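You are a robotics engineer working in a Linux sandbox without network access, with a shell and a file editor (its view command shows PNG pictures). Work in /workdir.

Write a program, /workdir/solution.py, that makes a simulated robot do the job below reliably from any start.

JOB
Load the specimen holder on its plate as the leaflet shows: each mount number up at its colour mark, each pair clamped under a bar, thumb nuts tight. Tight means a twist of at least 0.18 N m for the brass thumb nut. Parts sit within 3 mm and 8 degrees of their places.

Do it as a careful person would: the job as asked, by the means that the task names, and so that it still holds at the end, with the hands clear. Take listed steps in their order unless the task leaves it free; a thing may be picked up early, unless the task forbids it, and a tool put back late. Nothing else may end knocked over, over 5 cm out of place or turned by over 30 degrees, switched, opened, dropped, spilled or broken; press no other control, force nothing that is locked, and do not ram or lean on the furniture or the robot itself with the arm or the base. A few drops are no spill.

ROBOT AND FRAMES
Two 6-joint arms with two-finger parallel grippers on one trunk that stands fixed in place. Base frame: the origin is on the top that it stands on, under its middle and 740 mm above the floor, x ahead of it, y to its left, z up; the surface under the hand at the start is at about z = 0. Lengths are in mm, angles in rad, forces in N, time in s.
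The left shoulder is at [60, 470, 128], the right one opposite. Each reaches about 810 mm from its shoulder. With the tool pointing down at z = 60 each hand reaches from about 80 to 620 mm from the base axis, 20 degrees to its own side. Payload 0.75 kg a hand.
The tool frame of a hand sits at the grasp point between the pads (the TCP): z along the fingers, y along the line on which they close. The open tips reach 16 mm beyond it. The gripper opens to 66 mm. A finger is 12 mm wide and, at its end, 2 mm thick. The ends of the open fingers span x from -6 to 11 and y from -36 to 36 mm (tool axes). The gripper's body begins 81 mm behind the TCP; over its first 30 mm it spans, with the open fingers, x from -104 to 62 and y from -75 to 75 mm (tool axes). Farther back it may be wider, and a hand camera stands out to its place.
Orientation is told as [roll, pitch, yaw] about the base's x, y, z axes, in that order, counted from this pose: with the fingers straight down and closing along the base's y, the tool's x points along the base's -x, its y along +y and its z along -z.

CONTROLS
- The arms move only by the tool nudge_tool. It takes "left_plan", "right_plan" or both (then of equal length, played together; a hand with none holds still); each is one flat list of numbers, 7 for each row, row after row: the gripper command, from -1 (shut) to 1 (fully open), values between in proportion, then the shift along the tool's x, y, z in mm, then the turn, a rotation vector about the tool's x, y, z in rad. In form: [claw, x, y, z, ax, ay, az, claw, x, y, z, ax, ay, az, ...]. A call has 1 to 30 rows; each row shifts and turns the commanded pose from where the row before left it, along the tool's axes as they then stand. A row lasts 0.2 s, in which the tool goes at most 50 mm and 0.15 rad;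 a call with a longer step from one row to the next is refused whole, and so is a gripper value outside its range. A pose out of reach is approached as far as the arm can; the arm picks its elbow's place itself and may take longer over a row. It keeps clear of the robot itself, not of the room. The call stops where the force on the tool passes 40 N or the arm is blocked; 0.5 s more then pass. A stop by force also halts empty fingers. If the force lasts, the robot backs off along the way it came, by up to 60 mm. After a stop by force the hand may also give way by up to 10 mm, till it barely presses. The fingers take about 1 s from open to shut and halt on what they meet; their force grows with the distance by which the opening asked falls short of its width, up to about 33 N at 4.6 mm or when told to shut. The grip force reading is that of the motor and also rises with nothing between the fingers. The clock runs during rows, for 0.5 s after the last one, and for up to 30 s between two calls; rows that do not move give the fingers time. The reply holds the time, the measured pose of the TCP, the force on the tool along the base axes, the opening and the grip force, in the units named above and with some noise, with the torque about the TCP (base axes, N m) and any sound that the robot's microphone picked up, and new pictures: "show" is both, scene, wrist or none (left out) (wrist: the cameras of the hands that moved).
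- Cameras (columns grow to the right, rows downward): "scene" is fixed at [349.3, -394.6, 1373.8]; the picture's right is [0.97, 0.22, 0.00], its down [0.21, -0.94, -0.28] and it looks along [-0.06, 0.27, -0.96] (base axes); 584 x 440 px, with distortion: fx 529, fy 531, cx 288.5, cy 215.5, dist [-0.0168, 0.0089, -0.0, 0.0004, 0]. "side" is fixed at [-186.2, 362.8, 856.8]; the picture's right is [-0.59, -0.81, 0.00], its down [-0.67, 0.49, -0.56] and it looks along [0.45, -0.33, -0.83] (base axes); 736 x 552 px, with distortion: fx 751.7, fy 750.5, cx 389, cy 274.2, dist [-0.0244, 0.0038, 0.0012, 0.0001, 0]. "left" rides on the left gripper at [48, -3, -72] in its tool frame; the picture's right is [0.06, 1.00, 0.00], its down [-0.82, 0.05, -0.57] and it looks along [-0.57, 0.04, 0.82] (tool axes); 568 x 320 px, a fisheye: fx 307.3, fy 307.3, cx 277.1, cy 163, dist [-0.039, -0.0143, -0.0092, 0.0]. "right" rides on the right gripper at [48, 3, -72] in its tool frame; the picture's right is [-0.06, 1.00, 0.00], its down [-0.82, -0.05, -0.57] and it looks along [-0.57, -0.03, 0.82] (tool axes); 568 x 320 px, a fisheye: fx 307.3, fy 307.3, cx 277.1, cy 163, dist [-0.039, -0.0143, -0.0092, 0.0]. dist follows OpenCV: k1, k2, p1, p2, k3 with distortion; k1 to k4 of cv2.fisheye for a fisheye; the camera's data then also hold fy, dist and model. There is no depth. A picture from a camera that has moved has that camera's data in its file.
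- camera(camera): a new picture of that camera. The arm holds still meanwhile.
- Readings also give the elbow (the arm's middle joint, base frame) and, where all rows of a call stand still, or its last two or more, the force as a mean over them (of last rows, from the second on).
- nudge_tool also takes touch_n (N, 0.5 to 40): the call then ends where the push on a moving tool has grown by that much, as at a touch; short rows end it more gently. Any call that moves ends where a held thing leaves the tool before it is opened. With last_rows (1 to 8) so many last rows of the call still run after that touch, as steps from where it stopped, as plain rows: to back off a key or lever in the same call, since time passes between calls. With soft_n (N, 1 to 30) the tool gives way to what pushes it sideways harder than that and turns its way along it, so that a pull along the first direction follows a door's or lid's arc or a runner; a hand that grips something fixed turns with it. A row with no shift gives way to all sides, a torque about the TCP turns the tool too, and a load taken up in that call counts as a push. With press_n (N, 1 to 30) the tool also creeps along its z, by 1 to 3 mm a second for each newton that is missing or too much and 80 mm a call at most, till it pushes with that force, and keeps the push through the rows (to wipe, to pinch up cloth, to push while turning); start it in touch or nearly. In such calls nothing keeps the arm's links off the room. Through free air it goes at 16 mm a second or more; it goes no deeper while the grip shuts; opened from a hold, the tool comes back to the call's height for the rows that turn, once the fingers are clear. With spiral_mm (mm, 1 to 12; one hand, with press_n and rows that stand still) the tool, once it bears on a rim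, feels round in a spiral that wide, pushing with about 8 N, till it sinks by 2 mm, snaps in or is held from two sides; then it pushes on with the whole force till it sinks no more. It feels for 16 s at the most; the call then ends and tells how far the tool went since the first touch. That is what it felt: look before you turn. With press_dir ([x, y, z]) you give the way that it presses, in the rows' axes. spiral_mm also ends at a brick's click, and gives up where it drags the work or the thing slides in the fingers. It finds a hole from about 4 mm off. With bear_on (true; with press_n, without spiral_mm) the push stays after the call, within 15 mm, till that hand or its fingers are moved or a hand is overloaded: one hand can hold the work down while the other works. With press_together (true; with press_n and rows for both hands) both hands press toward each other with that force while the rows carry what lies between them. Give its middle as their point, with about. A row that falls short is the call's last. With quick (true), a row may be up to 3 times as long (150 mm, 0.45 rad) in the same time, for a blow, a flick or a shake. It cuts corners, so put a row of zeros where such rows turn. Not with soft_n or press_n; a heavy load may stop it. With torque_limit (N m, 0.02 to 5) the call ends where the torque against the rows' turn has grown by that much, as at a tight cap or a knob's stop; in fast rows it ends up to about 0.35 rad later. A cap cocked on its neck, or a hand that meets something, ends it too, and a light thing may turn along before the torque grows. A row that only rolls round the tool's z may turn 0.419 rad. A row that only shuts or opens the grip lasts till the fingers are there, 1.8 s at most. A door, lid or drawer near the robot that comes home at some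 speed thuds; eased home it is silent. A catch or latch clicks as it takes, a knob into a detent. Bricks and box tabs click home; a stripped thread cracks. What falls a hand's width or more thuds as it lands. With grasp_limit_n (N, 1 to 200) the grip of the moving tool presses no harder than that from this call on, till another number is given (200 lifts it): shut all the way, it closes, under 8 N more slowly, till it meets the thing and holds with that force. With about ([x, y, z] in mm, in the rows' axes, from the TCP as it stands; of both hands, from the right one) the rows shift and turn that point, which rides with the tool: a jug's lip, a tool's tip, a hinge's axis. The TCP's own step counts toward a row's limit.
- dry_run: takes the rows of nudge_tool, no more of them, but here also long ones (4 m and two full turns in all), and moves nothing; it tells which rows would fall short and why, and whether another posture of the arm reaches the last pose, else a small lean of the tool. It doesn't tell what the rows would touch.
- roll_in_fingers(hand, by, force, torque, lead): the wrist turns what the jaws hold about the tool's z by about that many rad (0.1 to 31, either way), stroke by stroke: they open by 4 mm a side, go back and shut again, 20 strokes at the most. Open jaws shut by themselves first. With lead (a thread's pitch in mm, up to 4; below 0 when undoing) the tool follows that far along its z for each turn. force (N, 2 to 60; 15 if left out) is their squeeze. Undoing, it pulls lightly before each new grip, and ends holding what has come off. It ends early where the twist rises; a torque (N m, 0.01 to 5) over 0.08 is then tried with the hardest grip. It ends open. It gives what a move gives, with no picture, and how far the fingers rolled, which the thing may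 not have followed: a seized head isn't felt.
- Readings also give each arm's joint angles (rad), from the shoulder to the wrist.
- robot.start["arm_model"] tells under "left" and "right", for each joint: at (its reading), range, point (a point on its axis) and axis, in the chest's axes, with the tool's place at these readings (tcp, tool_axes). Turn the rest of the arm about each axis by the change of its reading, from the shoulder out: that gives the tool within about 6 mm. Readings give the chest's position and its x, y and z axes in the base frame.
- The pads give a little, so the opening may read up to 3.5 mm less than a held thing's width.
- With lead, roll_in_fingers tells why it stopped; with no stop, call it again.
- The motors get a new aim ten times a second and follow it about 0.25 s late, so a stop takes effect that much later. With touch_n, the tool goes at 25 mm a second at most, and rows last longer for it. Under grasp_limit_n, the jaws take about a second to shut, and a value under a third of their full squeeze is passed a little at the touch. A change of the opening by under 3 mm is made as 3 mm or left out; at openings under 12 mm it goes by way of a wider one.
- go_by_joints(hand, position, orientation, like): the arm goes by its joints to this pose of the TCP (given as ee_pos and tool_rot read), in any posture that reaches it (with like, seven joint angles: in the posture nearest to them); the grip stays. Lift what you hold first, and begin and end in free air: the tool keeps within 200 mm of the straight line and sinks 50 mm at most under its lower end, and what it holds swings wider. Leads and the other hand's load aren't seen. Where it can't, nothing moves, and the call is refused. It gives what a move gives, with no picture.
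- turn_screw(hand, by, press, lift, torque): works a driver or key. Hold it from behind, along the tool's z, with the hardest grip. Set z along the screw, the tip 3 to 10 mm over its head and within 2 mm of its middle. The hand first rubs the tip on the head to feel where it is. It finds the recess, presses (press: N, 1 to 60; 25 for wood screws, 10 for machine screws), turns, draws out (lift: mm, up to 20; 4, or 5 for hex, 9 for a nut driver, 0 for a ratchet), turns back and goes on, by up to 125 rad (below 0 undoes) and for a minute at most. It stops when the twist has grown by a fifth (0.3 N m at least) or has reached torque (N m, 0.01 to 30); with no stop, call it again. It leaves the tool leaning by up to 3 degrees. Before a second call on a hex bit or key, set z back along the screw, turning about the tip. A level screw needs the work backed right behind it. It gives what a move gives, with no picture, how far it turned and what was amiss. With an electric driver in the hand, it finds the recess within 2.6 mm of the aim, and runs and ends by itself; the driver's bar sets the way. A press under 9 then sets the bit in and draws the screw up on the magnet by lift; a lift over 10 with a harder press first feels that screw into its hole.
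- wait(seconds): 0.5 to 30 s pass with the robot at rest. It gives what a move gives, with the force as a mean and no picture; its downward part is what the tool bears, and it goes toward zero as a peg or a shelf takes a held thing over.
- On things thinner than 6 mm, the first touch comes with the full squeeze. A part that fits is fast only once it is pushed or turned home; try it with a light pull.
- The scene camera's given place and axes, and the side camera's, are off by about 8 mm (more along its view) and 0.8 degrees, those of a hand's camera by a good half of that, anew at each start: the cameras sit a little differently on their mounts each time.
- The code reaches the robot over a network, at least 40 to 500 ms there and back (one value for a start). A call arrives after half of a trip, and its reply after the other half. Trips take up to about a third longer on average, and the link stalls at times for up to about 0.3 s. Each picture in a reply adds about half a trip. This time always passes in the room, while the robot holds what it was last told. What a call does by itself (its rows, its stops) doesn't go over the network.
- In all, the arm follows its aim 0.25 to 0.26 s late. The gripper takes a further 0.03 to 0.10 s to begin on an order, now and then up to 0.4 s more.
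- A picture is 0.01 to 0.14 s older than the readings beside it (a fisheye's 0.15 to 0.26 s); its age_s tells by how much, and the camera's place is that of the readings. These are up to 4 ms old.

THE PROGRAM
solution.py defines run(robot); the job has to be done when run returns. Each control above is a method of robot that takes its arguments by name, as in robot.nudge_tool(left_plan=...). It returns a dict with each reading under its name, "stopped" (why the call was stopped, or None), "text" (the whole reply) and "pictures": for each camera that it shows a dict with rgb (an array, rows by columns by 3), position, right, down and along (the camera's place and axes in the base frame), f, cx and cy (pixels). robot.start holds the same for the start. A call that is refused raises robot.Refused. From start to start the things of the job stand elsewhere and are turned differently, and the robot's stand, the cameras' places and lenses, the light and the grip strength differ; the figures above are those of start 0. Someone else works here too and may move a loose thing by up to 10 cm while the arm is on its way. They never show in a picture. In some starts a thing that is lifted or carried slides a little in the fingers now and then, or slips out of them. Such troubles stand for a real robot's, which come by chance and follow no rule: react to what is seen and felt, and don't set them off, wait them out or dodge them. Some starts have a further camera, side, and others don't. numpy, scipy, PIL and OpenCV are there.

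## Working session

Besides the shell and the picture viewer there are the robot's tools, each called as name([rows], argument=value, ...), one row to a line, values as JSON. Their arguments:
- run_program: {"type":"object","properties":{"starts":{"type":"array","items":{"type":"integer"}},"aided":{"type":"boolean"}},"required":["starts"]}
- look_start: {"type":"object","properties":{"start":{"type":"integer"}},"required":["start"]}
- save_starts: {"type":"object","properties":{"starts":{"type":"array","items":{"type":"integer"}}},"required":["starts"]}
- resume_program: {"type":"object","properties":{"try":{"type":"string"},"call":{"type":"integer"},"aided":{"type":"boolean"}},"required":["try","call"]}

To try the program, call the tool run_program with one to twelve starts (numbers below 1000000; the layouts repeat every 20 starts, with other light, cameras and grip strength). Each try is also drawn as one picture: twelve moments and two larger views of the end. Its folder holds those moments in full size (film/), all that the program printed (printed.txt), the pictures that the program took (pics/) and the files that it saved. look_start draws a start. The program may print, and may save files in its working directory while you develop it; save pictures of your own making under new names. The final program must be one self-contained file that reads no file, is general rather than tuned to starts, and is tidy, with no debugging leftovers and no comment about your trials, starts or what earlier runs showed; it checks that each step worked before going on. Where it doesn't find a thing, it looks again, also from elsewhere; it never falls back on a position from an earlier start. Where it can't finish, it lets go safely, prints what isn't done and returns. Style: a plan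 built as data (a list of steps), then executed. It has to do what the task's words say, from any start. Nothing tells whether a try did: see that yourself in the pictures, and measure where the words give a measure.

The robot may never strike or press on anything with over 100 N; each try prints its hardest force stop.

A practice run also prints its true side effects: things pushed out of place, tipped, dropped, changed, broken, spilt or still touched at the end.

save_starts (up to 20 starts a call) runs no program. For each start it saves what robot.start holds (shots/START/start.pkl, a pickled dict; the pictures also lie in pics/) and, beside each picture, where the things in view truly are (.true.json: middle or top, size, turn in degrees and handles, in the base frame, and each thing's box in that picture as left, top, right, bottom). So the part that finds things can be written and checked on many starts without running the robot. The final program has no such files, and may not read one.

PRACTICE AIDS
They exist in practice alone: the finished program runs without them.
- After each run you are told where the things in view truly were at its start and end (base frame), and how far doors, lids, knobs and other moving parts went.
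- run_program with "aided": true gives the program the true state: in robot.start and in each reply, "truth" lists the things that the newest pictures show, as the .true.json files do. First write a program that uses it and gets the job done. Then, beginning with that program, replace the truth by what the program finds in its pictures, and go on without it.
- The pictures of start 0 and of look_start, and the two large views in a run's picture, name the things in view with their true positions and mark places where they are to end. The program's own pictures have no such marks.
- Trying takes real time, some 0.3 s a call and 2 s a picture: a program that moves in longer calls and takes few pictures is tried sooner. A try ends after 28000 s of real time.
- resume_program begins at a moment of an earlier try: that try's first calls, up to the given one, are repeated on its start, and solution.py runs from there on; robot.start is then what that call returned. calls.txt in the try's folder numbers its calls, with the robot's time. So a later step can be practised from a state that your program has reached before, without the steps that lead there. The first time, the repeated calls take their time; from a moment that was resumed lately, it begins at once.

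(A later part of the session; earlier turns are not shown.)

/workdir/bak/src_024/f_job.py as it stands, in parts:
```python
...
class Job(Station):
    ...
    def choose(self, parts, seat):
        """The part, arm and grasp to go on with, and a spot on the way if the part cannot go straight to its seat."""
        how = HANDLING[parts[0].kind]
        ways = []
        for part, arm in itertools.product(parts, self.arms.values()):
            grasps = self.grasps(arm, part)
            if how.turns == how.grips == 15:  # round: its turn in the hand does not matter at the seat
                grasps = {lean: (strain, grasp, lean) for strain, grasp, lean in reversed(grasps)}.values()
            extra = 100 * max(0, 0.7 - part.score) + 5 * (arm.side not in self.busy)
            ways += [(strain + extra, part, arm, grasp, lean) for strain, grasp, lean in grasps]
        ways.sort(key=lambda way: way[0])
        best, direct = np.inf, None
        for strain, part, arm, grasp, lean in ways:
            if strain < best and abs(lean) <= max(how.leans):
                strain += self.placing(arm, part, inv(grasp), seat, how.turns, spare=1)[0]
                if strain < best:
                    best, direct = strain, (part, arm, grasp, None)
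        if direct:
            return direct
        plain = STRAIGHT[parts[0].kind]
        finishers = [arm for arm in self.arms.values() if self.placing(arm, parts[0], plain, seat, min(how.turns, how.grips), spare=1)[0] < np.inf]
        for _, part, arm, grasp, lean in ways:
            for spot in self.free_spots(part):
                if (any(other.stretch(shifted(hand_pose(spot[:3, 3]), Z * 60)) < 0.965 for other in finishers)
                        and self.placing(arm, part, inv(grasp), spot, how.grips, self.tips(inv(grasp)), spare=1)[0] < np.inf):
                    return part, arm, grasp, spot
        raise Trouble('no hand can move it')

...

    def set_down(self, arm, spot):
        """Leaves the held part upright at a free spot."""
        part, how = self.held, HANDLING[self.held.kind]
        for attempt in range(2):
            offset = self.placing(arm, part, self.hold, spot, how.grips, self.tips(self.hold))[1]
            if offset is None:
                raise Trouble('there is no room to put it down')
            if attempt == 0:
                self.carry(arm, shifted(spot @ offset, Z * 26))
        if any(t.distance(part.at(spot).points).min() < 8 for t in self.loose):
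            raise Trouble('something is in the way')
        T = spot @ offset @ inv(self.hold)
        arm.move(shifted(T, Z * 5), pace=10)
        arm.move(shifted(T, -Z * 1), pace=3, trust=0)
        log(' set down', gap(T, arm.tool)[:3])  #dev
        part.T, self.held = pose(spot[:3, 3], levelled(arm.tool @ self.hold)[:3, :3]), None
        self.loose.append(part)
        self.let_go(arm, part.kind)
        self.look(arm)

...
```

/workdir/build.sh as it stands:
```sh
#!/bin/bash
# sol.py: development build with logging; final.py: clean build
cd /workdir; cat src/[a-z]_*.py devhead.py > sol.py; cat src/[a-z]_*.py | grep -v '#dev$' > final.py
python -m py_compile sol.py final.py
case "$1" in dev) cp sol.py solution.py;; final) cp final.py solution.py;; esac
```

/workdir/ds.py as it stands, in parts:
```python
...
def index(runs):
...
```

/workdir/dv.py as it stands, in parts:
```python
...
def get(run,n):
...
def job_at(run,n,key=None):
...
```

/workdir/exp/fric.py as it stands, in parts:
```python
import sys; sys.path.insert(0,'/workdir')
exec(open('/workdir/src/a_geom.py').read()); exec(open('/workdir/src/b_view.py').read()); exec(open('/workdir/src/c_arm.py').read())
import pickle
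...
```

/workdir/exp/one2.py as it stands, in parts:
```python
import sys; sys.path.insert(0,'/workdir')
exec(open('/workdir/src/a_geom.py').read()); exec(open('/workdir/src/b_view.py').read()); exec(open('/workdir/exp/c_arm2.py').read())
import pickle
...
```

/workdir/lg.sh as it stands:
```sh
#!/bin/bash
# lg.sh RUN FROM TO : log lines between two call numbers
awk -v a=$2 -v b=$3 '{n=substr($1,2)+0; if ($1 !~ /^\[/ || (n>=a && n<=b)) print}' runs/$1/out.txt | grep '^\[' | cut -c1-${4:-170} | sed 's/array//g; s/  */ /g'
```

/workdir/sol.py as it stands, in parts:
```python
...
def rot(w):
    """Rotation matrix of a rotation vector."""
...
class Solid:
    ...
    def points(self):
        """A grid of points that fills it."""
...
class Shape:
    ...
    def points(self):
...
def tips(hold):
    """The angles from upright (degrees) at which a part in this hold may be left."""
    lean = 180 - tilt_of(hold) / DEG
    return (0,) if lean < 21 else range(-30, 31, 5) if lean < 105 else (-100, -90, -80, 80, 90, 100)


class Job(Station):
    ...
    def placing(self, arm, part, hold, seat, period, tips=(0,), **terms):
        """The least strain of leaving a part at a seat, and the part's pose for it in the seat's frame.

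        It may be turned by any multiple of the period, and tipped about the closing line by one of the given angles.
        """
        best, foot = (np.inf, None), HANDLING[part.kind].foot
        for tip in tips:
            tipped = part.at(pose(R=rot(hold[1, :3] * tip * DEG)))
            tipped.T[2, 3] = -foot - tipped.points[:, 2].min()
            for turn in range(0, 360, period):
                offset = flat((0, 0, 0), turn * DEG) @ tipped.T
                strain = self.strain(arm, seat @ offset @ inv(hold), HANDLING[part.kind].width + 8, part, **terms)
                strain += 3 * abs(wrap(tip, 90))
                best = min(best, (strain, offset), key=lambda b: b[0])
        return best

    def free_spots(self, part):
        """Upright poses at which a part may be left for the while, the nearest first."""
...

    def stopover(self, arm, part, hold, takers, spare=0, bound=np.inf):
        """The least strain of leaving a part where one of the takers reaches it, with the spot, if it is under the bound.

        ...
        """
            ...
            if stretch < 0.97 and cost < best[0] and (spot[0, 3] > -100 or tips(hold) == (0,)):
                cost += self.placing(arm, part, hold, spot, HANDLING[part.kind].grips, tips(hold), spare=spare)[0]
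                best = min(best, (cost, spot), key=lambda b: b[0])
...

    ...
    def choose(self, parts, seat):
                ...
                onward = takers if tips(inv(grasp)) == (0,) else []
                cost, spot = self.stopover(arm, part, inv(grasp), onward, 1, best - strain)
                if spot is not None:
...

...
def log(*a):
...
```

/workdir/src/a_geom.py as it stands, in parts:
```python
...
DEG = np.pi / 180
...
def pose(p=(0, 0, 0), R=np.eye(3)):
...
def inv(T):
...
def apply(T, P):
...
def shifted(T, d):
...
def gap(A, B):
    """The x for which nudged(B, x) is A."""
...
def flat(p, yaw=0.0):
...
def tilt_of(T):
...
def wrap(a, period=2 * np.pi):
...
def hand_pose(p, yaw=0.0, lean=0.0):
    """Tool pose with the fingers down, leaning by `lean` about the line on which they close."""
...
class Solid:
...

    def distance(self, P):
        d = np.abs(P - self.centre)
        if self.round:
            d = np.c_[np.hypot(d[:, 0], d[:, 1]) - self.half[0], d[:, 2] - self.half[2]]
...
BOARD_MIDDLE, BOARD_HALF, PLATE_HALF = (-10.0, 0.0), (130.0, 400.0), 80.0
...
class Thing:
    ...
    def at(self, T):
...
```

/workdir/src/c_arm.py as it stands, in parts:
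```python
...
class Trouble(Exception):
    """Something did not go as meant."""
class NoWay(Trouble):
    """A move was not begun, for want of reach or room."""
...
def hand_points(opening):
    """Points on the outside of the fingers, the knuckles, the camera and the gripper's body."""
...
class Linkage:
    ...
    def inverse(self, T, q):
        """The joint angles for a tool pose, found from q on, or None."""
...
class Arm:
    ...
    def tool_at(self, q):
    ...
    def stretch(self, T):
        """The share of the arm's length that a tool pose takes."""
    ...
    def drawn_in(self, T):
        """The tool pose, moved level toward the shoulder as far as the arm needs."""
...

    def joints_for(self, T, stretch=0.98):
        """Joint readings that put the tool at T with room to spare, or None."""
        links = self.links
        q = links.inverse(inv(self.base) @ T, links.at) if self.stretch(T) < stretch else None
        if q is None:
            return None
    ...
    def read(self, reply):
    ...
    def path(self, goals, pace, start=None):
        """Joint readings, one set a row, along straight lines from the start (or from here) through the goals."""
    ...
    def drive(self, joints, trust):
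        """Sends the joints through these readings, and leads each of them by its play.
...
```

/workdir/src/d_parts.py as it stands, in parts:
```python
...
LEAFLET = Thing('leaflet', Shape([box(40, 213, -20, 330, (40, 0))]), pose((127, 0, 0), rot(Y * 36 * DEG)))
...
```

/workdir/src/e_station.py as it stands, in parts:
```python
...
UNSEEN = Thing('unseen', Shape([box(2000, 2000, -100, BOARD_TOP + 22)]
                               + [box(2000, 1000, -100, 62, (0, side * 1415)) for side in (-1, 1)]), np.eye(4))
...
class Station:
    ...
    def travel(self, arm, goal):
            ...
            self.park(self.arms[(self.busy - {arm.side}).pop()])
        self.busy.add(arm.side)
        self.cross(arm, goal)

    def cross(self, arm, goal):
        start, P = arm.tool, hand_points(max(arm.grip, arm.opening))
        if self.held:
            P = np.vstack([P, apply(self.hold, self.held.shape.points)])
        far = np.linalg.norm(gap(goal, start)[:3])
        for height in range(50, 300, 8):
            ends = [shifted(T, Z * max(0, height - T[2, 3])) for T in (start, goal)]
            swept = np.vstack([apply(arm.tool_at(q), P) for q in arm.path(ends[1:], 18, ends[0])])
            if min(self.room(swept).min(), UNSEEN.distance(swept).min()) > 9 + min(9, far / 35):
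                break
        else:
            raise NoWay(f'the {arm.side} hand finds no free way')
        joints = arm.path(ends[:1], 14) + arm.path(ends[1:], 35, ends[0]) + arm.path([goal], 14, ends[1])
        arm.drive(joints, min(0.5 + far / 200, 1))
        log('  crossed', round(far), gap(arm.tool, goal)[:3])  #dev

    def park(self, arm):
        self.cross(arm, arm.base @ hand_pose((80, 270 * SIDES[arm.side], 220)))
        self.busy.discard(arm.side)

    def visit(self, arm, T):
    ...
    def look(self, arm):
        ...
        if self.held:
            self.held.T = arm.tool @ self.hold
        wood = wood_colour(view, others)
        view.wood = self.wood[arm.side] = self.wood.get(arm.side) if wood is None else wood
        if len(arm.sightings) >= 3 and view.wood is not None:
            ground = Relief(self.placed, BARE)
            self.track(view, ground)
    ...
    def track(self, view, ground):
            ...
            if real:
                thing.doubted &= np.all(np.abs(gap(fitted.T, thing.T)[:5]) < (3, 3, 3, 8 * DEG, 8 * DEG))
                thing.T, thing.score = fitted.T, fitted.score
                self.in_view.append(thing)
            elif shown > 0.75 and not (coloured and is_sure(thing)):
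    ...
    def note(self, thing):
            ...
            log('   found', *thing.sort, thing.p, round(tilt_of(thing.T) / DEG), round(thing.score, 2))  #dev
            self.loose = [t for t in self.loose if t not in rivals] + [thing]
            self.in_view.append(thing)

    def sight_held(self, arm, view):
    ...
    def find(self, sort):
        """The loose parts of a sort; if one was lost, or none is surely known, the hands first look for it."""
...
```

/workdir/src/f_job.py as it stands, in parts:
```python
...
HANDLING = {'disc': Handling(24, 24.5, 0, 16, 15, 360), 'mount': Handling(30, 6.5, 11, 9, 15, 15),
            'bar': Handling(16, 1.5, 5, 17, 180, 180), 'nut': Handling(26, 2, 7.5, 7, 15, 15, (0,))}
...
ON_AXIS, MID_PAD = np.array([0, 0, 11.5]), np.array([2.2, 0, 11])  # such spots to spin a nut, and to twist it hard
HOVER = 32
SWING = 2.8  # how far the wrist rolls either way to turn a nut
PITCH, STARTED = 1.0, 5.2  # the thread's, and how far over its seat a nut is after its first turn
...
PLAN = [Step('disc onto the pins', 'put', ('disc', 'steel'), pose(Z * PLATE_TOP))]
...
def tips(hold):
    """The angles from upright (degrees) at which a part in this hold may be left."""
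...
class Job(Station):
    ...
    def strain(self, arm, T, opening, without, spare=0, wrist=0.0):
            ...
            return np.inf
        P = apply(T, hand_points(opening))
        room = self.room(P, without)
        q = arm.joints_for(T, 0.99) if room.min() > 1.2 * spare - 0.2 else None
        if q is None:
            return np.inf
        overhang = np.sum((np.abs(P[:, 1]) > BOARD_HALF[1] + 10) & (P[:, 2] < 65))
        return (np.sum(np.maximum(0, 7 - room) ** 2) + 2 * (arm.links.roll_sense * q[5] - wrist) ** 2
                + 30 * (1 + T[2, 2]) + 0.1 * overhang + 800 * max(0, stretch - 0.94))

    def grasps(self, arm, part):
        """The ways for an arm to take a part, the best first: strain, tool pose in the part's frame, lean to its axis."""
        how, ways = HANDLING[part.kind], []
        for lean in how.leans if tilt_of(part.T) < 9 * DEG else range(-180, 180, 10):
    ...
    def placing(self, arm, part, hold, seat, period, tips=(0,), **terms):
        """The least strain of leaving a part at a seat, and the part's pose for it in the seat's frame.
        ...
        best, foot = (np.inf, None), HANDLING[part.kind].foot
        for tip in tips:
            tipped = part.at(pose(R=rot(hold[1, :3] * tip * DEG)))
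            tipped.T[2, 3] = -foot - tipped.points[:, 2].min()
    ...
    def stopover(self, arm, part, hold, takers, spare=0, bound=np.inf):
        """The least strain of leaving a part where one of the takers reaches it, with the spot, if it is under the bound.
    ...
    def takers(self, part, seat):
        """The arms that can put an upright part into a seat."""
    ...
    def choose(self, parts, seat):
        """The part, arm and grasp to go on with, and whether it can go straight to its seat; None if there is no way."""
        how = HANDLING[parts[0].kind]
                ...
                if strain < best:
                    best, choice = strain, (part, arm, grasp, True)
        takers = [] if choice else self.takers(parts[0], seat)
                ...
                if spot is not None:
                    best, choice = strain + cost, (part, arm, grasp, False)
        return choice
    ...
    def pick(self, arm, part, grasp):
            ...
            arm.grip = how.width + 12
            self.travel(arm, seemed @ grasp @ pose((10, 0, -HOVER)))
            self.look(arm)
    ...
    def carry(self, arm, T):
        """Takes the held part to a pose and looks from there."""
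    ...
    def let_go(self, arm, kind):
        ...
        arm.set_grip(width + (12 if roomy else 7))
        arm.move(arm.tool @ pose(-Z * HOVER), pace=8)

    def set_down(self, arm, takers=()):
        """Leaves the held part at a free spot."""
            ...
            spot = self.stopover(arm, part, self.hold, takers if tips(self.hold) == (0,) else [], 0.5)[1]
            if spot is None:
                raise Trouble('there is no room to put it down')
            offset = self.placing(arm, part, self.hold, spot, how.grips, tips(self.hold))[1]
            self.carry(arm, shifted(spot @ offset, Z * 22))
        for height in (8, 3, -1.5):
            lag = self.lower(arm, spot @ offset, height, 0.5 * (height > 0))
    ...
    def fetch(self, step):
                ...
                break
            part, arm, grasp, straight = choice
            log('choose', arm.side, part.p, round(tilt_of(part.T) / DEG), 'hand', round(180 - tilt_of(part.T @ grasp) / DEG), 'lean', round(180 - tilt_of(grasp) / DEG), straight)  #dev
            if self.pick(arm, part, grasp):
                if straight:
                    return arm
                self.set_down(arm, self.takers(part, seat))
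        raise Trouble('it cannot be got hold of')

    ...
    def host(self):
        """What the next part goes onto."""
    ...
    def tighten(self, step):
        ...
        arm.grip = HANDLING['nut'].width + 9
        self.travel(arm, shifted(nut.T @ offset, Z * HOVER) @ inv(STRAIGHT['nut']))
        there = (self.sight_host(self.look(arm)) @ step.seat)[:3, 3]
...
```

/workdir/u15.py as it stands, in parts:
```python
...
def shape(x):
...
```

```bash
cd /workdir && cat > ed.py <<'EOF'
def sub(path, a, b, n=1):
    s=open(path).read(); assert s.count(a)>=1, (path,a); assert n!=1 or s.count(a)==1,(path,a,s.count(a)); open(path,'w').write(s.replace(a,b))
def between(path, a, b, new):
    s=open(path).read(); i=s.index(a); j=s.index(b,i) if b else len(s); open(path,'w').write(s[:i]+new+s[j:])
A,B,C,D,E,F=['/workdir/src/'+n for n in ('a_geom.py','b_view.py','c_arm.py','d_parts.py','e_station.py','f_job.py')]
EOF
python - <<'EOF'
from ed import *
sub(A,'''    def distance(self, P):
        return self.shape.distance(apply(inv(self.T), P))
''','''    def take_over(self, found):
        """Moves to where it was found; of the turns about its axis that look alike, to the one nearest its own."""
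        turns = range(0, 360, {'disc': 360, 'bar': 180}.get(self.kind, 3))
        T = min((found.T @ flat((0, 0, 0), a * DEG) for a in turns), key=lambda T: np.abs(T - self.T).sum())
        self.doubted &= bool(np.all(np.abs(gap(T, self.T)) < np.repeat([3, 8 * DEG], 3)))
        self.T, self.score = T, found.score

    def distance(self, P):
        return self.shape.distance(apply(inv(self.T), P))
''')
sub(E,'''                thing.doubted &= np.all(np.abs(gap(fitted.T, thing.T)[:5]) < (3, 3, 3, 8 * DEG, 8 * DEG))
                thing.T, thing.score = fitted.T, fitted.score
''','''                thing.take_over(fitted)
''')
sub(E,'''            self.loose = [t for t in self.loose if t not in rivals] + [thing]
            self.in_view.append(thing)
''','''            same = next((t for t in rivals if t.sort == thing.sort), thing)
            same.take_over(thing)
            self.loose = [t for t in self.loose if t not in rivals] + [same]
            self.in_view.append(same)
''')
between(E,'    def cross(self, arm, goal):','    def park(self, arm):','''    def cross(self, arm, goal):
        start, P = arm.tool, hand_points(max(arm.grip, arm.opening))
        if self.held:
            P = np.vstack([P, apply(self.hold, self.held.shape.points)])
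        far = np.linalg.norm(gap(goal, start)[:3])
        margin = 9 + min(9, far / 35)
        by_leaflet = min(margin, *(LEAFLET.distance(apply(T, P)).min() - 2 for T in (start, goal)))
        for height in range(50, 300, 6):
            ends = [shifted(T, Z * max(0, height - T[2, 3])) for T in (start, goal)]
            swept = np.vstack([apply(arm.tool_at(q), P) for q in arm.path(ends[1:], 18, ends[0])])
            if (min(UNSEEN.distance(swept).min(), self.room(swept, LEAFLET).min()) > margin
                    and LEAFLET.distance(swept).min() > by_leaflet):
                break
        else:
            raise NoWay(f'the {arm.side} hand finds no free way')
        joints = arm.path(ends[:1], 14) + arm.path(ends[1:], 35, ends[0]) + arm.path([goal], 14, ends[1])
        arm.drive(joints, min(0.5 + far / 200, 1))
        log('  crossed', round(far), height, gap(arm.tool, goal)[:3])  #dev

''')
sub(E,'''        self.busy.add(arm.side)
        self.cross(arm, goal)
''','''        self.busy.add(arm.side)
        self.cross(arm, goal)
''')
between(F,'        P = apply(T, hand_points(opening))\n        room = self.room(P, without)','    def grasps(self, arm, part):','''        P = apply(T, hand_points(opening))
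        room = self.room(P, without)
        q = arm.joints_for(T, 0.99) if room.min() > 1.2 * spare - 0.2 else None
        if q is None or arm.joints_for(arm.drawn_in(shifted(T, Z * 75)), 1, q) is None:
            return np.inf
        by_leaflet = LEAFLET.distance(np.vstack([P, apply(T @ HOVER, hand_points(opening))])).min()
        overhang = np.sum((np.abs(P[:, 1]) > BOARD_HALF[1] + 10) & (P[:, 2] < 65))
        return (np.sum(np.maximum(0, 7 - room) ** 2) + 0.3 * max(0, 22 - by_leaflet) ** 2 + 0.1 * overhang
                + 2 * (arm.links.roll_sense * q[5] - wrist) ** 2 + 30 * (1 + T[2, 2]) + 800 * max(0, stretch - 0.94)
                if by_leaflet > 4 else np.inf)

''')
sub(F,"HOVER = 32\n","HOVER = pose((10, 0, -32))  # from where the hand looks at what it is about to take\n")
sub(F,"seemed @ grasp @ pose((10, 0, -HOVER))","seemed @ grasp @ HOVER")
sub(F,"arm.tool @ pose(-Z * HOVER)","arm.tool @ pose(-32 * Z)")
sub(F,"shifted(nut.T @ offset, Z * HOVER)","shifted(nut.T @ offset, 32 * Z)")
sub(C,'''    def joints_for(self, T, stretch=0.98):
        """Joint readings that put the tool at T with room to spare, or None."""
        links = self.links
        q = links.inverse(inv(self.base) @ T, links.at) if self.stretch(T) < stretch else None
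''','''    def joints_for(self, T, stretch=0.98, near=None):
        """Joint readings that put the tool at T with room to spare, or None."""
        links = self.links
        q = links.inverse(inv(self.base) @ T, links.at if near is None else near) if self.stretch(T) < stretch else None
''')
# the spot that was planned is tried first
sub(F,'"""The part, arm and grasp to go on with, and whether it can go straight to its seat; None if there is no way."""','"""The part, arm and grasp to go on with, and a spot on the way if it cannot go straight to its seat; or None."""')
sub(F,"(part, arm, grasp, True)","(part, arm, grasp, None)")
sub(F,"(part, arm, grasp, False)","(part, arm, grasp, spot)")
sub(F,"part, arm, grasp, straight = choice","part, arm, grasp, spot = choice")
sub(F,"DEG), straight)  #dev","DEG), spot is not None and spot[:3, 3])  #dev")
sub(F,'''                if straight:
                    return arm
                self.set_down(arm, self.takers(part, seat))
''','''                if spot is None:
                    return arm
                self.set_down(arm, spot)
''')
between(F,'    def set_down(self, arm, takers=()):','        for height in (8, 3, -1.5):','''    def set_down(self, arm, spot):
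        """Leaves the held part at a free spot."""
        part, how = self.held, HANDLING[self.held.kind]
        for attempt in range(2):
            offset = self.placing(arm, part, self.hold, spot, how.grips, tips(self.hold))[1]
            if offset is None or any(t.distance(part.at(spot).points).min() < 6 for t in self.loose):
                raise Trouble('there is no room to put it down')
            if attempt == 0:
                self.carry(arm, shifted(spot @ offset, Z * 22))
''')
sub(F,'''                        self.held.T = arm.tool @ self.hold
                        self.set_down(arm)
''','''                        self.held.T = arm.tool @ self.hold
                        spot = self.stopover(arm, self.held, self.hold, [], 1)[1]
                        if spot is not None:
                            self.set_down(arm, spot)
''')
sub(F,'''        for tip in tips:
            tipped''','''        for tip in sorted(tips, key=lambda tip: abs(wrap(tip, 90))):
            if 3 * abs(wrap(tip, 90)) > best[0]:
                break
            tipped''')
EOF
./build.sh dev; python t5.py 2>&1 | head -3; grep -n "1.2 \* spare" src/f_job.py; python - <<'EOF'
import sys; sys.path.insert(0,'/workdir')
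from dv import *
import time
job=job_at('024_start15',189); parts=job.find(('bar','black'))
t=time.time(); part,arm,grasp,spot=job.choose(parts,job.host().T@PLAN[8].seat); print(time.time()-t,spot[:3,3])
for y in range(20,81,20):
    s=flat((-111,y,17),np.pi/2); print(y,job.placing(arm,part,inv(grasp),s,180,spare=1)[0],[round(a.stretch(shifted(hand_pose(s[:3,3]),Z*60)),3) for a in job.arms.values()])
job=job_at('024_start3',573); parts=job.find(('nut','brass'))
t=time.time(); part,arm,grasp,spot=job.choose(parts,job.host().T@PLAN[-2].seat); print(time.time()-t,spot[:3,3],tilt_of(grasp)/DEG)
EOF
```

```text
Traceback (most recent call last):
  File "/workdir/t5.py", line 4, in <module>
    T=part.T@grasp@pose((10,0,-HOVER)); print(arm.links.range.T, arm.q)
69:        q = arm.joints_for(T, 0.99) if room.min() > 1.2 * spare - 0.2 else None
0.4712948799133301 [-111.   80.   17.]
20 25.142370015948465 [0.879, 0.827]
40 25.155116223016783 [0.849, 0.857]
60 25.169572149720643 [0.819, 0.887]
80 25.186025943290694 [0.789, 0.918]
40.0632598400116 [  70.  -360.    19.5] 130.0
```

```bash
cd /workdir && python - <<'EOF'
from ed import *
between(F,'        best, foot = (np.inf, None), HANDLING[part.kind].foot','    def free_spots','''        best, how = (np.inf, None), HANDLING[part.kind]
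        for tip in tips:
            tipped, risk = part.at(pose(R=rot(hold[1, :3] * tip * DEG))), 3 * abs(wrap(tip, 90))
            tipped.T[2, 3] = -how.foot - tipped.points[:, 2].min()
            if risk < best[0] and apply(tipped.T @ inv(hold), hand_points(how.width))[:, 2].min() > -how.foot - 3:
                for turn in range(0, 360, period):
                    offset = flat((0, 0, 0), turn * DEG) @ tipped.T
                    strain = self.strain(arm, seat @ offset @ inv(hold), how.width + 8, part, **terms)
                    best = min(best, (strain + risk, offset), key=lambda b: b[0])
        return best

''')
sub(F,"range(-30, 31, 5) if lean < 105 else (-100, -90, -80, 80, 90, 100)","sorted(range(-30, 31, 6), key=abs) if lean < 105 else (-90, 90, -80, 80, -100, 100)")
sub(F,"offset = self.placing(arm, part, self.hold, spot, how.grips, tips(self.hold))[1]","offset = self.placing(arm, part, self.hold, shifted(spot, 3 * Z), how.grips, tips(self.hold))[1]")
sub(F,"cost += self.placing(arm, part, hold, spot, HANDLING[part.kind].grips, tips(hold), spare=spare)[0]","cost += self.placing(arm, part, hold, shifted(spot, 2 * Z), HANDLING[part.kind].grips, tips(hold), spare=1)[0]")
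sub(F,"def stopover(self, arm, part, hold, takers, spare=0, bound=np.inf):","def stopover(self, arm, part, hold, takers=(), bound=np.inf):")
sub(F,"onward, 1, best - strain)","onward, best - strain)")
sub(F,"self.stopover(arm, self.held, self.hold, [], 1)[1]","self.stopover(arm, self.held, self.hold)[1]")
EOF
./build.sh dev; python - <<'EOF'
import sys; sys.path.insert(0,'/workdir')
from dv import *
import time, cProfile, pstats
job=job_at('024_start3',573); parts=job.find(('nut','brass'))
pr=cProfile.Profile(); pr.enable()
t=time.time(); part,arm,grasp,spot=job.choose(parts,job.host().T@PLAN[-2].seat); print(time.time()-t,spot[:3,3],tilt_of(grasp)/DEG)
pr.disable(); pstats.Stats(pr).sort_stats('cumtime').print_stats(12)
print([(round(s),l) for s,g,l in job.grasps(arm,part)])
EOF
```

```text
18.727601766586304 [  70.  -360.    19.5] 130.0
         20365686 function calls (20365683 primitive calls) in 18.720 seconds

   Ordered by: cumulative time
   List reduced from 190 to 12 due to restriction <12>

   ncalls  tottime  percall  cumtime  percall filename:lineno(function)
        1    0.000    0.000   18.728   18.728 /workdir/sol.py:1457(choose)
     4608    0.117    0.000   18.523    0.004 /workdir/sol.py:1380(strain)
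       86    0.043    0.000   18.431    0.214 /workdir/sol.py:1411(placing)
        2    0.002    0.001   18.250    9.125 /workdir/sol.py:1437(stopover)
     7258    0.070    0.000   10.462    0.001 /workdir/sol.py:632(joints_for)
     7258    0.492    0.000   10.167    0.001 /workdir/sol.py:583(inverse)
    51294    1.895    0.000    7.629    0.000 /workdir/sol.py:572(forward)
    75406    0.063    0.000    7.289    0.000 /workdir/sol.py:307(distance)
     4231    0.047    0.000    7.260    0.002 /workdir/sol.py:1134(room)
    75406    0.128    0.000    6.467    0.000 /workdir/sol.py:212(distance)
   164259    2.007    0.000    6.028    0.000 /workdir/sol.py:117(distance)
   762516    2.365    0.000    2.365    0.000 {method 'reduce' of 'numpy.ufunc' objects}


[(177, -50), (197, -60), (221, -70), (228, 60), (243, 70), (250, -80), (262, 80), (279, -70), (280, -70), (283, -90), (285, -80), (285, -80), (290, 90), (306, -90), (307, -90), (311, 80), (314, -100), (318, 90), (318, 100), (321, 80), (323, 90), (345, 100), (347, 100), (349, -110), (350, -100), (351, 110), (352, -100), (381, 110), (381, 110), (384, 120), (390, -120), (415, 130), (417, 120), (418, 120), (430, -130), (469, -140)]
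```

run_program(starts=[16,12,13,17,19], aided=true)

```text
start 16: the program ran to its end; ended at 213 s after 102 calls; force stops 0; side effects: none; picture: runs/025_start16/film.png
truly, at the start (base frame, mm): six-place holder disc middle [320.0, 260.0, 41.0], turned -90.0 degrees; red bolt section mount middle [250.0, -75.0, 23.0], turned 22.0 degrees; red bolt section mount middle [453.0, -228.0, 17.0], turned 38.0 degrees; mount clamp bar middle [265.0, 400.0, 25.0], turned -90.0 degrees; green bolt section mount middle [362.0, -156.0, 23.0], turned -21.0 degrees; green bolt section mount middle [300.0, -217.0, 23.0], turned 163.0 degrees; mount clamp bar middle [320.0, 400.0, 25.0], turned -90.0 degrees; black bolt section mount middle [360.0, -75.0, 23.0], turned -90.0 degrees; black bolt section mount middle [270.0, -135.0, 23.0], turned -90.0 degrees; mount clamp bar middle [375.0, 400.0, 25.0], turned -90.0 degrees; brass thumb nut middle [242.0, -268.0, 20.0], turned -78.0 degrees; brass thumb nut middle [329.0, -314.0, 20.0], turned 37.0 degrees; brass thumb nut middle [442.0, -350.0, 13.0], turned -167.0 degrees; orange cloth middle [279.0, -432.0, 22.0], its own corners [[346.0, -405.0, 17.0], [326.0, -517.0, 22.0], [333.0, -461.0, 52.0], [242.0, -346.0, 1.0]], 22% lying open; loading plate middle [320.0, 65.0, 26.0], turned -90.0 degrees; specimen holder work board middle [310.0, 65.0, 10.0], turned -90.0 degrees
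truly, at the end (base frame, mm): six-place holder disc middle [320.0, 65.0, 45.0], turned -90.0 degrees; red bolt section mount middle [281.0, 87.0, 38.0], turned 39.0 degrees; red bolt section mount middle [461.0, -229.0, 11.0], turned 30.0 degrees; mount clamp bar middle [265.0, 400.0, 25.0], turned -90.0 degrees; green bolt section mount middle [362.0, -156.0, 23.0], turned -21.0 degrees; green bolt section mount middle [300.0, -217.0, 23.0], turned 163.0 degrees; mount clamp bar middle [320.0, 400.0, 25.0], turned -90.0 degrees; black bolt section mount middle [360.0, -75.0, 23.0], turned -90.0 degrees; black bolt section mount middle [270.0, -135.0, 23.0], turned -90.0 degrees; mount clamp bar middle [375.0, 400.0, 25.0], turned -90.0 degrees; brass thumb nut middle [242.0, -268.0, 20.0], turned -78.0 degrees; brass thumb nut middle [329.0, -314.0, 20.0], turned 37.0 degrees; brass thumb nut middle [442.0, -350.0, 13.0], turned -167.0 degrees; orange cloth middle [279.0, -432.0, 22.0], its own corners [[346.0, -405.0, 17.0], [326.0, -517.0, 22.0], [333.0, -461.0, 52.0], [242.0, -346.0, 1.0]], 22% lying open; specimen holder leaflet middle [545.0, 65.0, 133.0], turned -90.0 degrees; loading plate middle [320.0, 65.0, 26.0], turned -90.0 degrees
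red mount 2 into its pocket: the right arm does not reach
  [96] nudge_tool stopped: None ['right hand out of reach, approached as far as the arm can']
red mount 2 into its pocket: it is not to be seen
  [98] nudge_tool stopped: None ['right hand out of reach, approached as far as the arm can']
red mount 2 into its pocket: it is not to be seen
  [100] nudge_tool stopped: None ['right hand out of reach, approached as far as the arm can']
red mount 2 into its pocket: it is not to be seen
  [102] nudge_tool stopped: None ['right hand out of reach, approached as far as the arm can']
Not done: red mount 2 into its pocket
Not done: green mount 1 into its pocket
Not done: green mount 2 into its pocket
Not done: black mount 1 into its pocket
Not done: black mount 2 into its pocket
Not done: bar over the red pair
Not done: bar over the green pair
Not done: bar over the black pair
Not done: nut onto the stud over the red pair
Not done: nut tight over the red pair
Not done: nut onto the stud over the green pair
Not done: nut tight over the green pair
Not done: nut onto the stud over the black pair
Not done: nut tight over the black pair

start 12: the program ran to its end; ended at 1209 s after 807 calls; force stops 0; side effects: none; picture: runs/025_start12/film.png
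truly, at the start (base frame, mm): six-place holder disc middle [320.0, 160.0, 41.0], turned -90.0 degrees; red bolt section mount middle [270.0, -175.0, 23.0], turned -90.0 degrees; red bolt section mount middle [360.0, -295.0, 23.0], turned -90.0 degrees; mount clamp bar middle [265.0, 300.0, 25.0], turned -90.0 degrees; green bolt section mount middle [366.0, -248.0, 23.0], turned 156.0 degrees; green bolt section mount middle [262.0, -312.0, 23.0], turned -157.0 degrees; mount clamp bar middle [320.0, 300.0, 25.0], turned -90.0 degrees; black bolt section mount middle [398.0, -186.0, 23.0], turned 22.0 degrees; black bolt section mount middle [251.0, -228.0, 23.0], turned 129.0 degrees; mount clamp bar middle [375.0, 300.0, 25.0], turned -90.0 degrees; brass thumb nut middle [236.0, -379.0, 20.0], turned -60.0 degrees; brass thumb nut middle [344.0, -400.0, 20.0], turned -114.0 degrees; brass thumb nut middle [417.0, -399.0, 20.0], turned 34.0 degrees; loading plate middle [320.0, -35.0, 26.0], turned -90.0 degrees; specimen holder work board middle [310.0, -35.0, 10.0], turned -90.0 degrees; specimen holder leaflet middle [545.0, -35.0, 133.0], turned -90.0 degrees
truly, at the end (base frame, mm): six-place holder disc middle [320.0, -34.0, 45.0], turned -91.0 degrees; red bolt section mount middle [281.0, -56.0, 38.0], turned -90.0 degrees; red bolt section mount middle [281.0, -11.0, 38.0], turned -65.0 degrees; mount clamp bar middle [281.0, -34.0, 54.0], turned -90.0 degrees; green bolt section mount middle [359.0, -57.0, 38.0], turned 171.0 degrees; green bolt section mount middle [319.0, -79.0, 38.0], turned 159.0 degrees; mount clamp bar middle [339.0, -68.0, 54.0], turned -151.0 degrees; black bolt section mount middle [321.0, 11.0, 38.0], turned -56.0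 degrees; black bolt section mount middle [360.0, -12.0, 38.0], turned -170.0 degrees; mount clamp bar middle [340.0, -1.0, 54.0], turned -31.0 degrees; brass thumb nut middle [340.0, -1.0, 66.0], turned 70.0 degrees; brass thumb nut middle [339.0, -68.0, 66.0], turned 61.0 degrees; brass thumb nut middle [281.0, -34.0, 66.0], turned -114.0 degrees; orange cloth middle [279.0, -532.0, 22.0], its own corners [[346.0, -505.0, 17.0], [326.0, -617.0, 22.0], [333.0, -561.0, 52.0], [242.0, -446.0, 1.0]], 22% lying open; loading plate middle [320.0, -35.0, 26.0], turned -90.0 degrees; specimen holder work board middle [310.0, -35.0, 10.0], turned -90.0 degrees

start 13: the program ran to its end; ended at 1060 s after 734 calls; force stops 0; side effects: none; picture: runs/025_start13/film.png
truly, at the start (base frame, mm): six-place holder disc middle [320.0, 210.0, 41.0], turned -90.0 degrees; red bolt section mount middle [302.0, -119.0, 23.0], turned 81.0 degrees; red bolt section mount middle [378.0, -258.0, 23.0], turned -139.0 degrees; mount clamp bar middle [265.0, 350.0, 25.0], turned -90.0 degrees; green bolt section mount middle [360.0, -185.0, 23.0], turned -90.0 degrees; green bolt section mount middle [270.0, -245.0, 23.0], turned -90.0 degrees; mount clamp bar middle [320.0, 350.0, 25.0], turned -90.0 degrees; black bolt section mount middle [360.0, -125.0, 23.0], turned -90.0 degrees; black bolt section mount middle [270.0, -185.0, 23.0], turned -90.0 degrees; mount clamp bar middle [375.0, 350.0, 25.0], turned -90.0 degrees; brass thumb nut middle [224.0, -300.0, 20.0], turned -180.0 degrees; brass thumb nut middle [345.0, -366.0, 20.0], turned -22.0 degrees; brass thumb nut middle [421.0, -320.0, 20.0], turned 139.0 degrees; orange cloth middle [279.0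, -482.0, 22.0], its own corners [[346.0, -455.0, 17.0], [326.0, -567.0, 22.0], [333.0, -511.0, 52.0], [242.0, -396.0, 1.0]], 22% lying open
truly, at the end (base frame, mm): six-place holder disc middle [320.0, 14.0, 45.0], turned -91.0 degrees; red bolt section mount middle [280.0, -8.0, 38.0], turned 77.0 degrees; red bolt section mount middle [281.0, 38.0, 38.0], turned -67.0 degrees; mount clamp bar middle [280.0, 15.0, 54.0], turned -92.0 degrees; green bolt section mount middle [319.0, -30.0, 38.0], turned -140.0 degrees; green bolt section mount middle [358.0, -8.0, 38.0], turned -78.0 degrees; mount clamp bar middle [338.0, -19.0, 54.0], turned 28.0 degrees; black bolt section mount middle [359.0, 36.0, 38.0], turned -29.0 degrees; black bolt section mount middle [321.0, 60.0, 38.0], turned -124.0 degrees; mount clamp bar middle [339.0, 48.0, 54.0], turned -32.0 degrees; brass thumb nut middle [339.0, 48.0, 66.0], turned -23.0 degrees; brass thumb nut middle [339.0, -20.0, 66.0], turned 120.0 degrees; brass thumb nut middle [281.0, 15.0, 66.0], turned -30.0 degrees; orange cloth middle [279.0, -482.0, 22.0], its own corners [[346.0, -455.0, 17.0], [326.0, -567.0, 22.0], [333.0, -511.0, 52.0], [242.0, -396.0, 1.0]], 22% lying open; specimen holder work board middle [310.0, 15.0, 10.0], turned -90.0 degrees; loading plate middle [320.0, 14.0, 26.0], turned -90.0 degrees

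start 17: the program ran to its end; ended at 1076 s after 765 calls; force stops 0; side effects: none; picture: runs/025_start17/film.png
truly, at the start (base frame, mm): six-place holder disc middle [320.0, 160.0, 41.0], turned -90.0 degrees; red bolt section mount middle [270.0, -175.0, 23.0], turned -90.0 degrees; red bolt section mount middle [433.0, -297.0, 23.0], turned -76.0 degrees; mount clamp bar middle [265.0, 300.0, 25.0], turned -90.0 degrees; green bolt section mount middle [405.0, -236.0, 23.0], turned 118.0 degrees; green bolt section mount middle [246.0, -302.0, 23.0], turned -40.0 degrees; mount clamp bar middle [320.0, 300.0, 25.0], turned -90.0 degrees; black bolt section mount middle [391.0, -160.0, 23.0], turned -156.0 degrees; black bolt section mount middle [270.0, -235.0, 23.0], turned -90.0 degrees; mount clamp bar middle [375.0, 300.0, 25.0], turned -90.0 degrees; brass thumb nut middle [207.0, -356.0, 20.0], turned 26.0 degrees; brass thumb nut middle [315.0, -375.0, 20.0], turned 141.0 degrees; brass thumb nut middle [378.0, -325.0, 20.0], turned -107.0 degrees; loading plate middle [320.0, -35.0, 26.0], turned -90.0 degrees; specimen holder work board middle [310.0, -35.0, 10.0], turned -90.0 degrees; specimen holder leaflet middle [545.0, -35.0, 133.0], turned -90.0 degrees
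truly, at the end (base frame, mm): six-place holder disc middle [319.0, -36.0, 45.0], turned -91.0 degrees; red bolt section mount middle [280.0, -13.0, 38.0], turned -79.0 degrees; red bolt section mount middle [280.0, -58.0, 38.0], turned -109.0 degrees; mount clamp bar middle [280.0, -36.0, 54.0], turned -89.0 degrees; green bolt section mount middle [358.0, -59.0, 38.0], turned 55.0 degrees; green bolt section mount middle [318.0, -81.0, 38.0], turned -12.0 degrees; mount clamp bar middle [338.0, -69.0, 54.0], turned -151.0 degrees; black bolt section mount middle [320.0, 9.0, 38.0], turned -100.0 degrees; black bolt section mount middle [358.0, -14.0, 38.0], turned -15.0 degrees; mount clamp bar middle [339.0, -2.0, 54.0], turned -31.0 degrees; brass thumb nut middle [280.0, -35.0, 66.0], turned -151.0 degrees; brass thumb nut middle [338.0, -70.0, 66.0], turned -43.0 degrees; brass thumb nut middle [339.0, -2.0, 66.0], turned 12.0 degrees; orange cloth middle [279.0, -532.0, 22.0], its own corners [[346.0, -505.0, 17.0], [326.0, -617.0, 22.0], [333.0, -561.0, 52.0], [242.0, -446.0, 1.0]], 22% lying open; loading plate middle [320.0, -36.0, 26.0], turned -90.0 degrees; specimen holder work board middle [310.0, -35.0, 10.0], turned -90.0 degrees

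start 19: the program ran to its end; ended at 1061 s after 441 calls; force stops 0; side effects: none; picture: runs/025_start19/film.png
truly, at the start (base frame, mm): six-place holder disc middle [320.0, 160.0, 41.0], turned -90.0 degrees; red bolt section mount middle [270.0, -175.0, 23.0], turned -90.0 degrees; red bolt section mount middle [396.0, -293.0, 23.0], turned 79.0 degrees; mount clamp bar middle [265.0, 300.0, 25.0], turned -90.0 degrees; green bolt section mount middle [360.0, -235.0, 23.0], turned -90.0 degrees; green bolt section mount middle [270.0, -295.0, 23.0], turned -90.0 degrees; mount clamp bar middle [320.0, 300.0, 25.0], turned -90.0 degrees; black bolt section mount middle [405.0, -182.0, 23.0], turned 41.0 degrees; black bolt section mount middle [270.0, -235.0, 23.0], turned -90.0 degrees; mount clamp bar middle [375.0, 300.0, 25.0], turned -90.0 degrees; brass thumb nut middle [207.0, -379.0, 20.0], turned 174.0 degrees; brass thumb nut middle [314.0, -348.0, 20.0], turned -31.0 degrees; brass thumb nut middle [365.0, -415.0, 20.0], turned 139.0 degrees; loading plate middle [320.0, -35.0, 26.0], turned -90.0 degrees; specimen holder work board middle [310.0, -35.0, 10.0], turned -90.0 degrees; specimen holder leaflet middle [545.0, -35.0, 133.0], turned -90.0 degrees
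truly, at the end (base frame, mm): six-place holder disc middle [320.0, -35.0, 45.0], turned -90.0 degrees; red bolt section mount middle [281.0, -58.0, 38.0], turned -91.0 degrees; red bolt section mount middle [282.0, -12.0, 38.0], turned 108.0 degrees; mount clamp bar middle [282.0, -35.0, 54.0], turned -90.0 degrees; green bolt section mount middle [360.0, -57.0, 38.0], turned -69.0 degrees; green bolt section mount middle [320.0, -80.0, 38.0], turned -134.0 degrees; mount clamp bar middle [340.0, -69.0, 54.0], turned -150.0 degrees; black bolt section mount middle [321.0, 10.0, 38.0], turned -35.0 degrees; black bolt section mount middle [359.0, -12.0, 38.0], turned -29.0 degrees; mount clamp bar middle [368.0, 303.0, 22.0], turned -30.0 degrees; brass thumb nut middle [207.0, -379.0, 20.0], turned 174.0 degrees; brass thumb nut middle [314.0, -348.0, 20.0], turned -31.0 degrees; brass thumb nut middle [365.0, -415.0, 20.0], turned 139.0 degrees; orange cloth middle [279.0, -532.0, 22.0], its own corners [[346.0, -505.0, 17.0], [326.0, -617.0, 22.0], [333.0, -561.0, 52.0], [242.0, -446.0, 1.0]], 22% lying open; loading plate middle [320.0, -35.0, 26.0], turned -90.0 degrees; specimen holder work board middle [310.0, -35.0, 10.0], turned -90.0 degrees
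  [227] nudge_tool stopped: stopped in row 8 (left hand): the held thing left the tool; the commanded pose is now the measured one []
bar over the black pair: the left arm was stopped (stopped in row 8 (left hand): the held thing left the tool; the commanded pose is now the measured one)
bar over the black pair: it cannot be got hold of
bar over the black pair: the fingers did not close on it
bar over the black pair: it cannot be got hold of
Not done: bar over the black pair
Not done: nut onto the stud over the red pair
Not done: nut tight over the red pair
Not done: nut onto the stud over the green pair
Not done: nut tight over the green pair
Not done: nut onto the stud over the black pair
Not done: nut tight over the black pair
```

```bash
cd /workdir; ./lg.sh 025_start16 60 102 190 | grep -v "loose" | tail -42; tail -22 runs/025_start16/calls.txt | cut -c1-200
```

```text
[62 146] look left 73 0.96 [-0.08 -0.4 0.17] [ 0.04 0.05 -0.03]
[62 146] pick mount red [ -70.16 -139.85 22.94] 0.9 change [ 0.42 -0.31 -0.08] [ 0. 0. -1.06] ('true', ([ -70., -140., 23.]), 22.0, 0)
[64 150] at [-0.35 -1.04 0.7 ]
[65 152] gripped 28.4 29.3
[66 156] crossed 179 98 [ 0.61 -0.7 0.26]
[67 156] held [0.96, 0.9] [-0.48 0.09 0.32] [-0.02 0.85 0.01] at [ 1.27 0.1 17.18]
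[67 156] look left 106 0.85 [-0.49 -0.68 0.22] [ 0.13 -0.06 0.13]
[67 156] host 286 0.97 [-0.38 0.23 1.19] [ 0.1 -0.01 0.04]
[69 159] held [0.91, 0.85] [-0.04 -0.13 0.31] [ 0.03 0.31 -0.01] at [ 1.24 -0.03 17.48]
[69 159] look left 99 0.88 [ 0.41 -0.15 1.99] [0.04 0.44 0.06]
[69 159] host 264 0.94 [-0.23 0.46 0.66] [0.07 0.06 0.06]
[70 161] lower 17 [-1.36 0.73 16.34] [-0.18 0.12 -0.02] [-0.2, -0.9, 1.3]
[71 162] lower 14.5 [ 1.27 0.68 14.54] [-0.01 -0.39 0.52] [-1.6, 3.4, 0.3]
[72 163] lower 12.5 [ 0.27 -1.08 13.72] [-0.37 -0.11 -0.17] [0.0, 0.3, 0.8]
[73 164] lower 11.5 [-0.83 0.85 10.13] [ 0.12 0.19 -0.23] [0.1, 0.3, 0.9]
[74 165] lower 11 [-0.22 -0.85 11.74] [ 0.03 -0.01 0.03] [-0.2, 1.3, -1.0]
[75 167] lower 4 [ 0.33 -0.28 5.41] [-0.07 -0.06 0.02] [0.8, -0.2, 1.7]
[76 168] lower -4 [ 0.52 -0.75 -1.13] [-0.32 -0.2 -0. ] [-0.1, 0.9, 12.0]
[79 172] look left 101 0.8 [3. 0.24 1.19] [-0.1 0.92 0.09]
[79 172] host 299 0.96 [-0.1 0.33 1.25] [ 0.06 0.08 -0.1 ]
[79 172] sits mount 45 0.88 [ 0.03 0.12 -0.41] [1.2 0.75 0.04] ('true', ([-39., 22., 38.]), 39.0, 0)
[79 172] STEP red mount 2 into its pocket
[79 172] MARK
[79 172] choose right [ 132.77 -292.58 17.18] 33 hand 33 lean 0 False
[80 178] crossed 290 50 [ 1.37 1.97 -1.01]
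[81 183] crossed 424 74 [ -3.59 0.2 -10.97]
[82 183] look right 35 1.0 [-0.56 -0.27 0.39] [-0.03 -0.04 0.06]
[82 183] found nut brass [ 121.66 -415.47 12.89] 90 0.83
[82 183] pick mount red [ 133.19 -292.73 16.35] 0.86 change [ 0.42 -0.15 -0.83] [ 1.35 -0.1 0.35] ('true', ([ 133., -293., 17.]), 38.0, 33)
[85 188] at [-0.16 -0.34 -0.32]
[86 190] gripped 28.5 29.2
[86 190] TROUBLE the right arm does not reach None
[96 204] STEP red mount 2 into its pocket
[96 204] MARK
[96 204] TROUBLE it is not to be seen None
[98 207] STEP red mount 2 into its pocket
[98 207] MARK
[98 207] TROUBLE it is not to be seen None
[100 210] STEP red mount 2 into its pocket
[100 210] MARK
[100 210] TROUBLE it is not to be seen None
[102 213] END cpu 31
81 183.2 s nudge_tool
82 183.5 s camera
83 185.8 s nudge_tool
84 187.0 s nudge_tool
85 188.1 s nudge_tool
86 189.6 s nudge_tool
87 191.5 s nudge_tool
88 193.4 s nudge_tool
89 195.5 s nudge_tool
90 196.7 s nudge_tool
91 197.9 s nudge_tool
92 199.0 s nudge_tool
93 200.2 s nudge_tool
94 201.3 s nudge_tool
95 202.6 s nudge_tool
96 204.2 s nudge_tool
97 206.0 s nudge_tool
98 207.0 s nudge_tool
99 208.8 s nudge_tool
100 209.7 s nudge_tool
101 211.5 s nudge_tool
102 212.6 s nudge_tool
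```

```bash
cd /workdir && ./lg.sh 025_start19 220 441 170 | grep -v "loose\|crossed\| look " | head -70
```

```text
[220 401] host 154 0.94 [ 0.49 -0.24 0.68] [ 0.28 -0.08 0. ]
[220 401] sits bar 63 0.81 [ 0.84 0.4 -1.26] [ 0.31 1.14 -0.18] ('true', ([ 20., -34., 54.]), -150.0, 0)
[220 401] STEP bar over the black pair
[220 401] MARK
[220 401] choose left [ 55.43 334.95 24.98] 0 hand 0 lean 0 False
[223 414] pick bar black [ 55.32 334.78 24.92] 0.83 change [-0.11 -0.17 -0.06] [ 0. -0. 0.61] ('true', ([ 55., 335., 25.]), -90.0, 0)
[225 418] at [-0.09 -0.62 1.09]
[226 419] gripped 15.6 26.4
[227 421] TROUBLE the left arm was stopped (stopped in row 8 (left hand): the held thing left the tool; the commanded pose is now the measured one) None
[229 424] STEP bar over the black pair
[229 424] MARK
[231 430] found bar black [ 47.04 337.75 22.3 ] 16 0.72
[231 430] TROUBLE it cannot be got hold of None
[233 433] STEP bar over the black pair
[233 433] MARK
[246 464] found bar black [ 47.78 337.29 21.49] 15 0.75
[279 539] found bar black [-38.63 -6.26 64. ] 0 0.73
[279 539] choose right [-38.63 -6.26 64. ] 0 hand 0 lean 0 False
[281 548] forget bar black [-38.63 -6.26 64. ] 0.57
[281 548] pick bar black [-38.63 -6.26 64. ] 0.73 change [0. 0. 0.] [0. 0. 0.] ('true', ([-38., 0., 54.]), -90.0, 0)
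[303 623] found bar black [ 17.33 -27.12 63.98] 0 0.72
[303 623] choose right [ 17.33 -27.12 63.98] 0 hand 0 lean 0 False
[306 634] forget bar black [ 17.33 -27.12 63.98] 0.42
[306 634] pick bar black [ 17.33 -27.12 63.98] 0.72 change [0. 0. 0.] [0. 0. 0.] ('true', ([ 20., -34., 54.]), -150.0, 0)
[324 692] found bar black [ 17.57 -27.1 63.98] 0 0.75
[324 692] choose right [ 17.57 -27.1 63.98] 0 hand 0 lean 0 False
[327 702] forget bar black [ 17.57 -27.1 63.98] 0.35
[327 702] pick bar black [ 17.57 -27.1 63.98] 0.75 change [0. 0. 0.] [0. 0. 0.] ('true', ([ 20., -34., 54.]), -150.0, 0)
[350 772] found bar black [-38.99 -6.67 64.01] 0 0.74
[350 772] found bar black [-38.97 -6.42 64.01] 0 0.74
[350 772] found bar black [-38.92 -6.18 63.99] 0 0.75
[350 772] choose right [-38.92 -6.18 63.99] 0 hand 0 lean 0 False
[352 781] forget bar black [-38.92 -6.18 63.99] 0.61
[352 781] pick bar black [-38.92 -6.18 63.99] 0.75 change [0. 0. 0.] [0. 0. 0.] ('true', ([-38., 0., 54.]), -90.0, 0)
[383 878] found bar black [-38.82 -6.52 64. ] 0 0.74
[383 878] choose right [-38.82 -6.52 64. ] 0 hand 0 lean 0 False
[385 888] pick bar black [-38.81 -7.52 63.89] 0.63 change [ 0.01 -1. -0.11] [-0. 0. -1.03] ('true', ([-38., 0., 54.]), -90.0, 0)
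[387 893] at [-0.16 -0.17 -0.9 ]
[388 894] gripped 0.0 20.6
[388 894] TROUBLE the fingers did not close on it None
[390 897] STEP bar over the black pair
[390 897] MARK
[412 970] found bar black [ 17.59 -27.37 63.98] 0 0.74
[412 970] choose right [ 17.59 -27.37 63.98] 0 hand 0 lean 0 False
[415 980] forget bar black [ 17.59 -27.37 63.98] 0.4
[415 980] pick bar black [ 17.59 -27.37 63.98] 0.74 change [0. 0. 0.] [0. 0. 0.] ('true', ([ 20., -34., 54.]), -150.0, 0)
[433 1036] found bar black [ 15.67 -28.19 63.98] 0 0.7
[433 1036] choose right [ 15.67 -28.19 63.98] 0 hand 0 lean 0 False
[436 1046] forget bar black [ 15.67 -28.19 63.98] 0.36
[436 1046] pick bar black [ 15.67 -28.19 63.98] 0.7 change [0. 0. 0.] [0. 0. 0.] ('true', ([ 20., -34., 54.]), -150.0, 0)
[438 1052] found bar black [ 122.7 -123.42 21.61] 50 0.72
[438 1052] TROUBLE it cannot be got hold of None
[441 1061] END cpu 228
```

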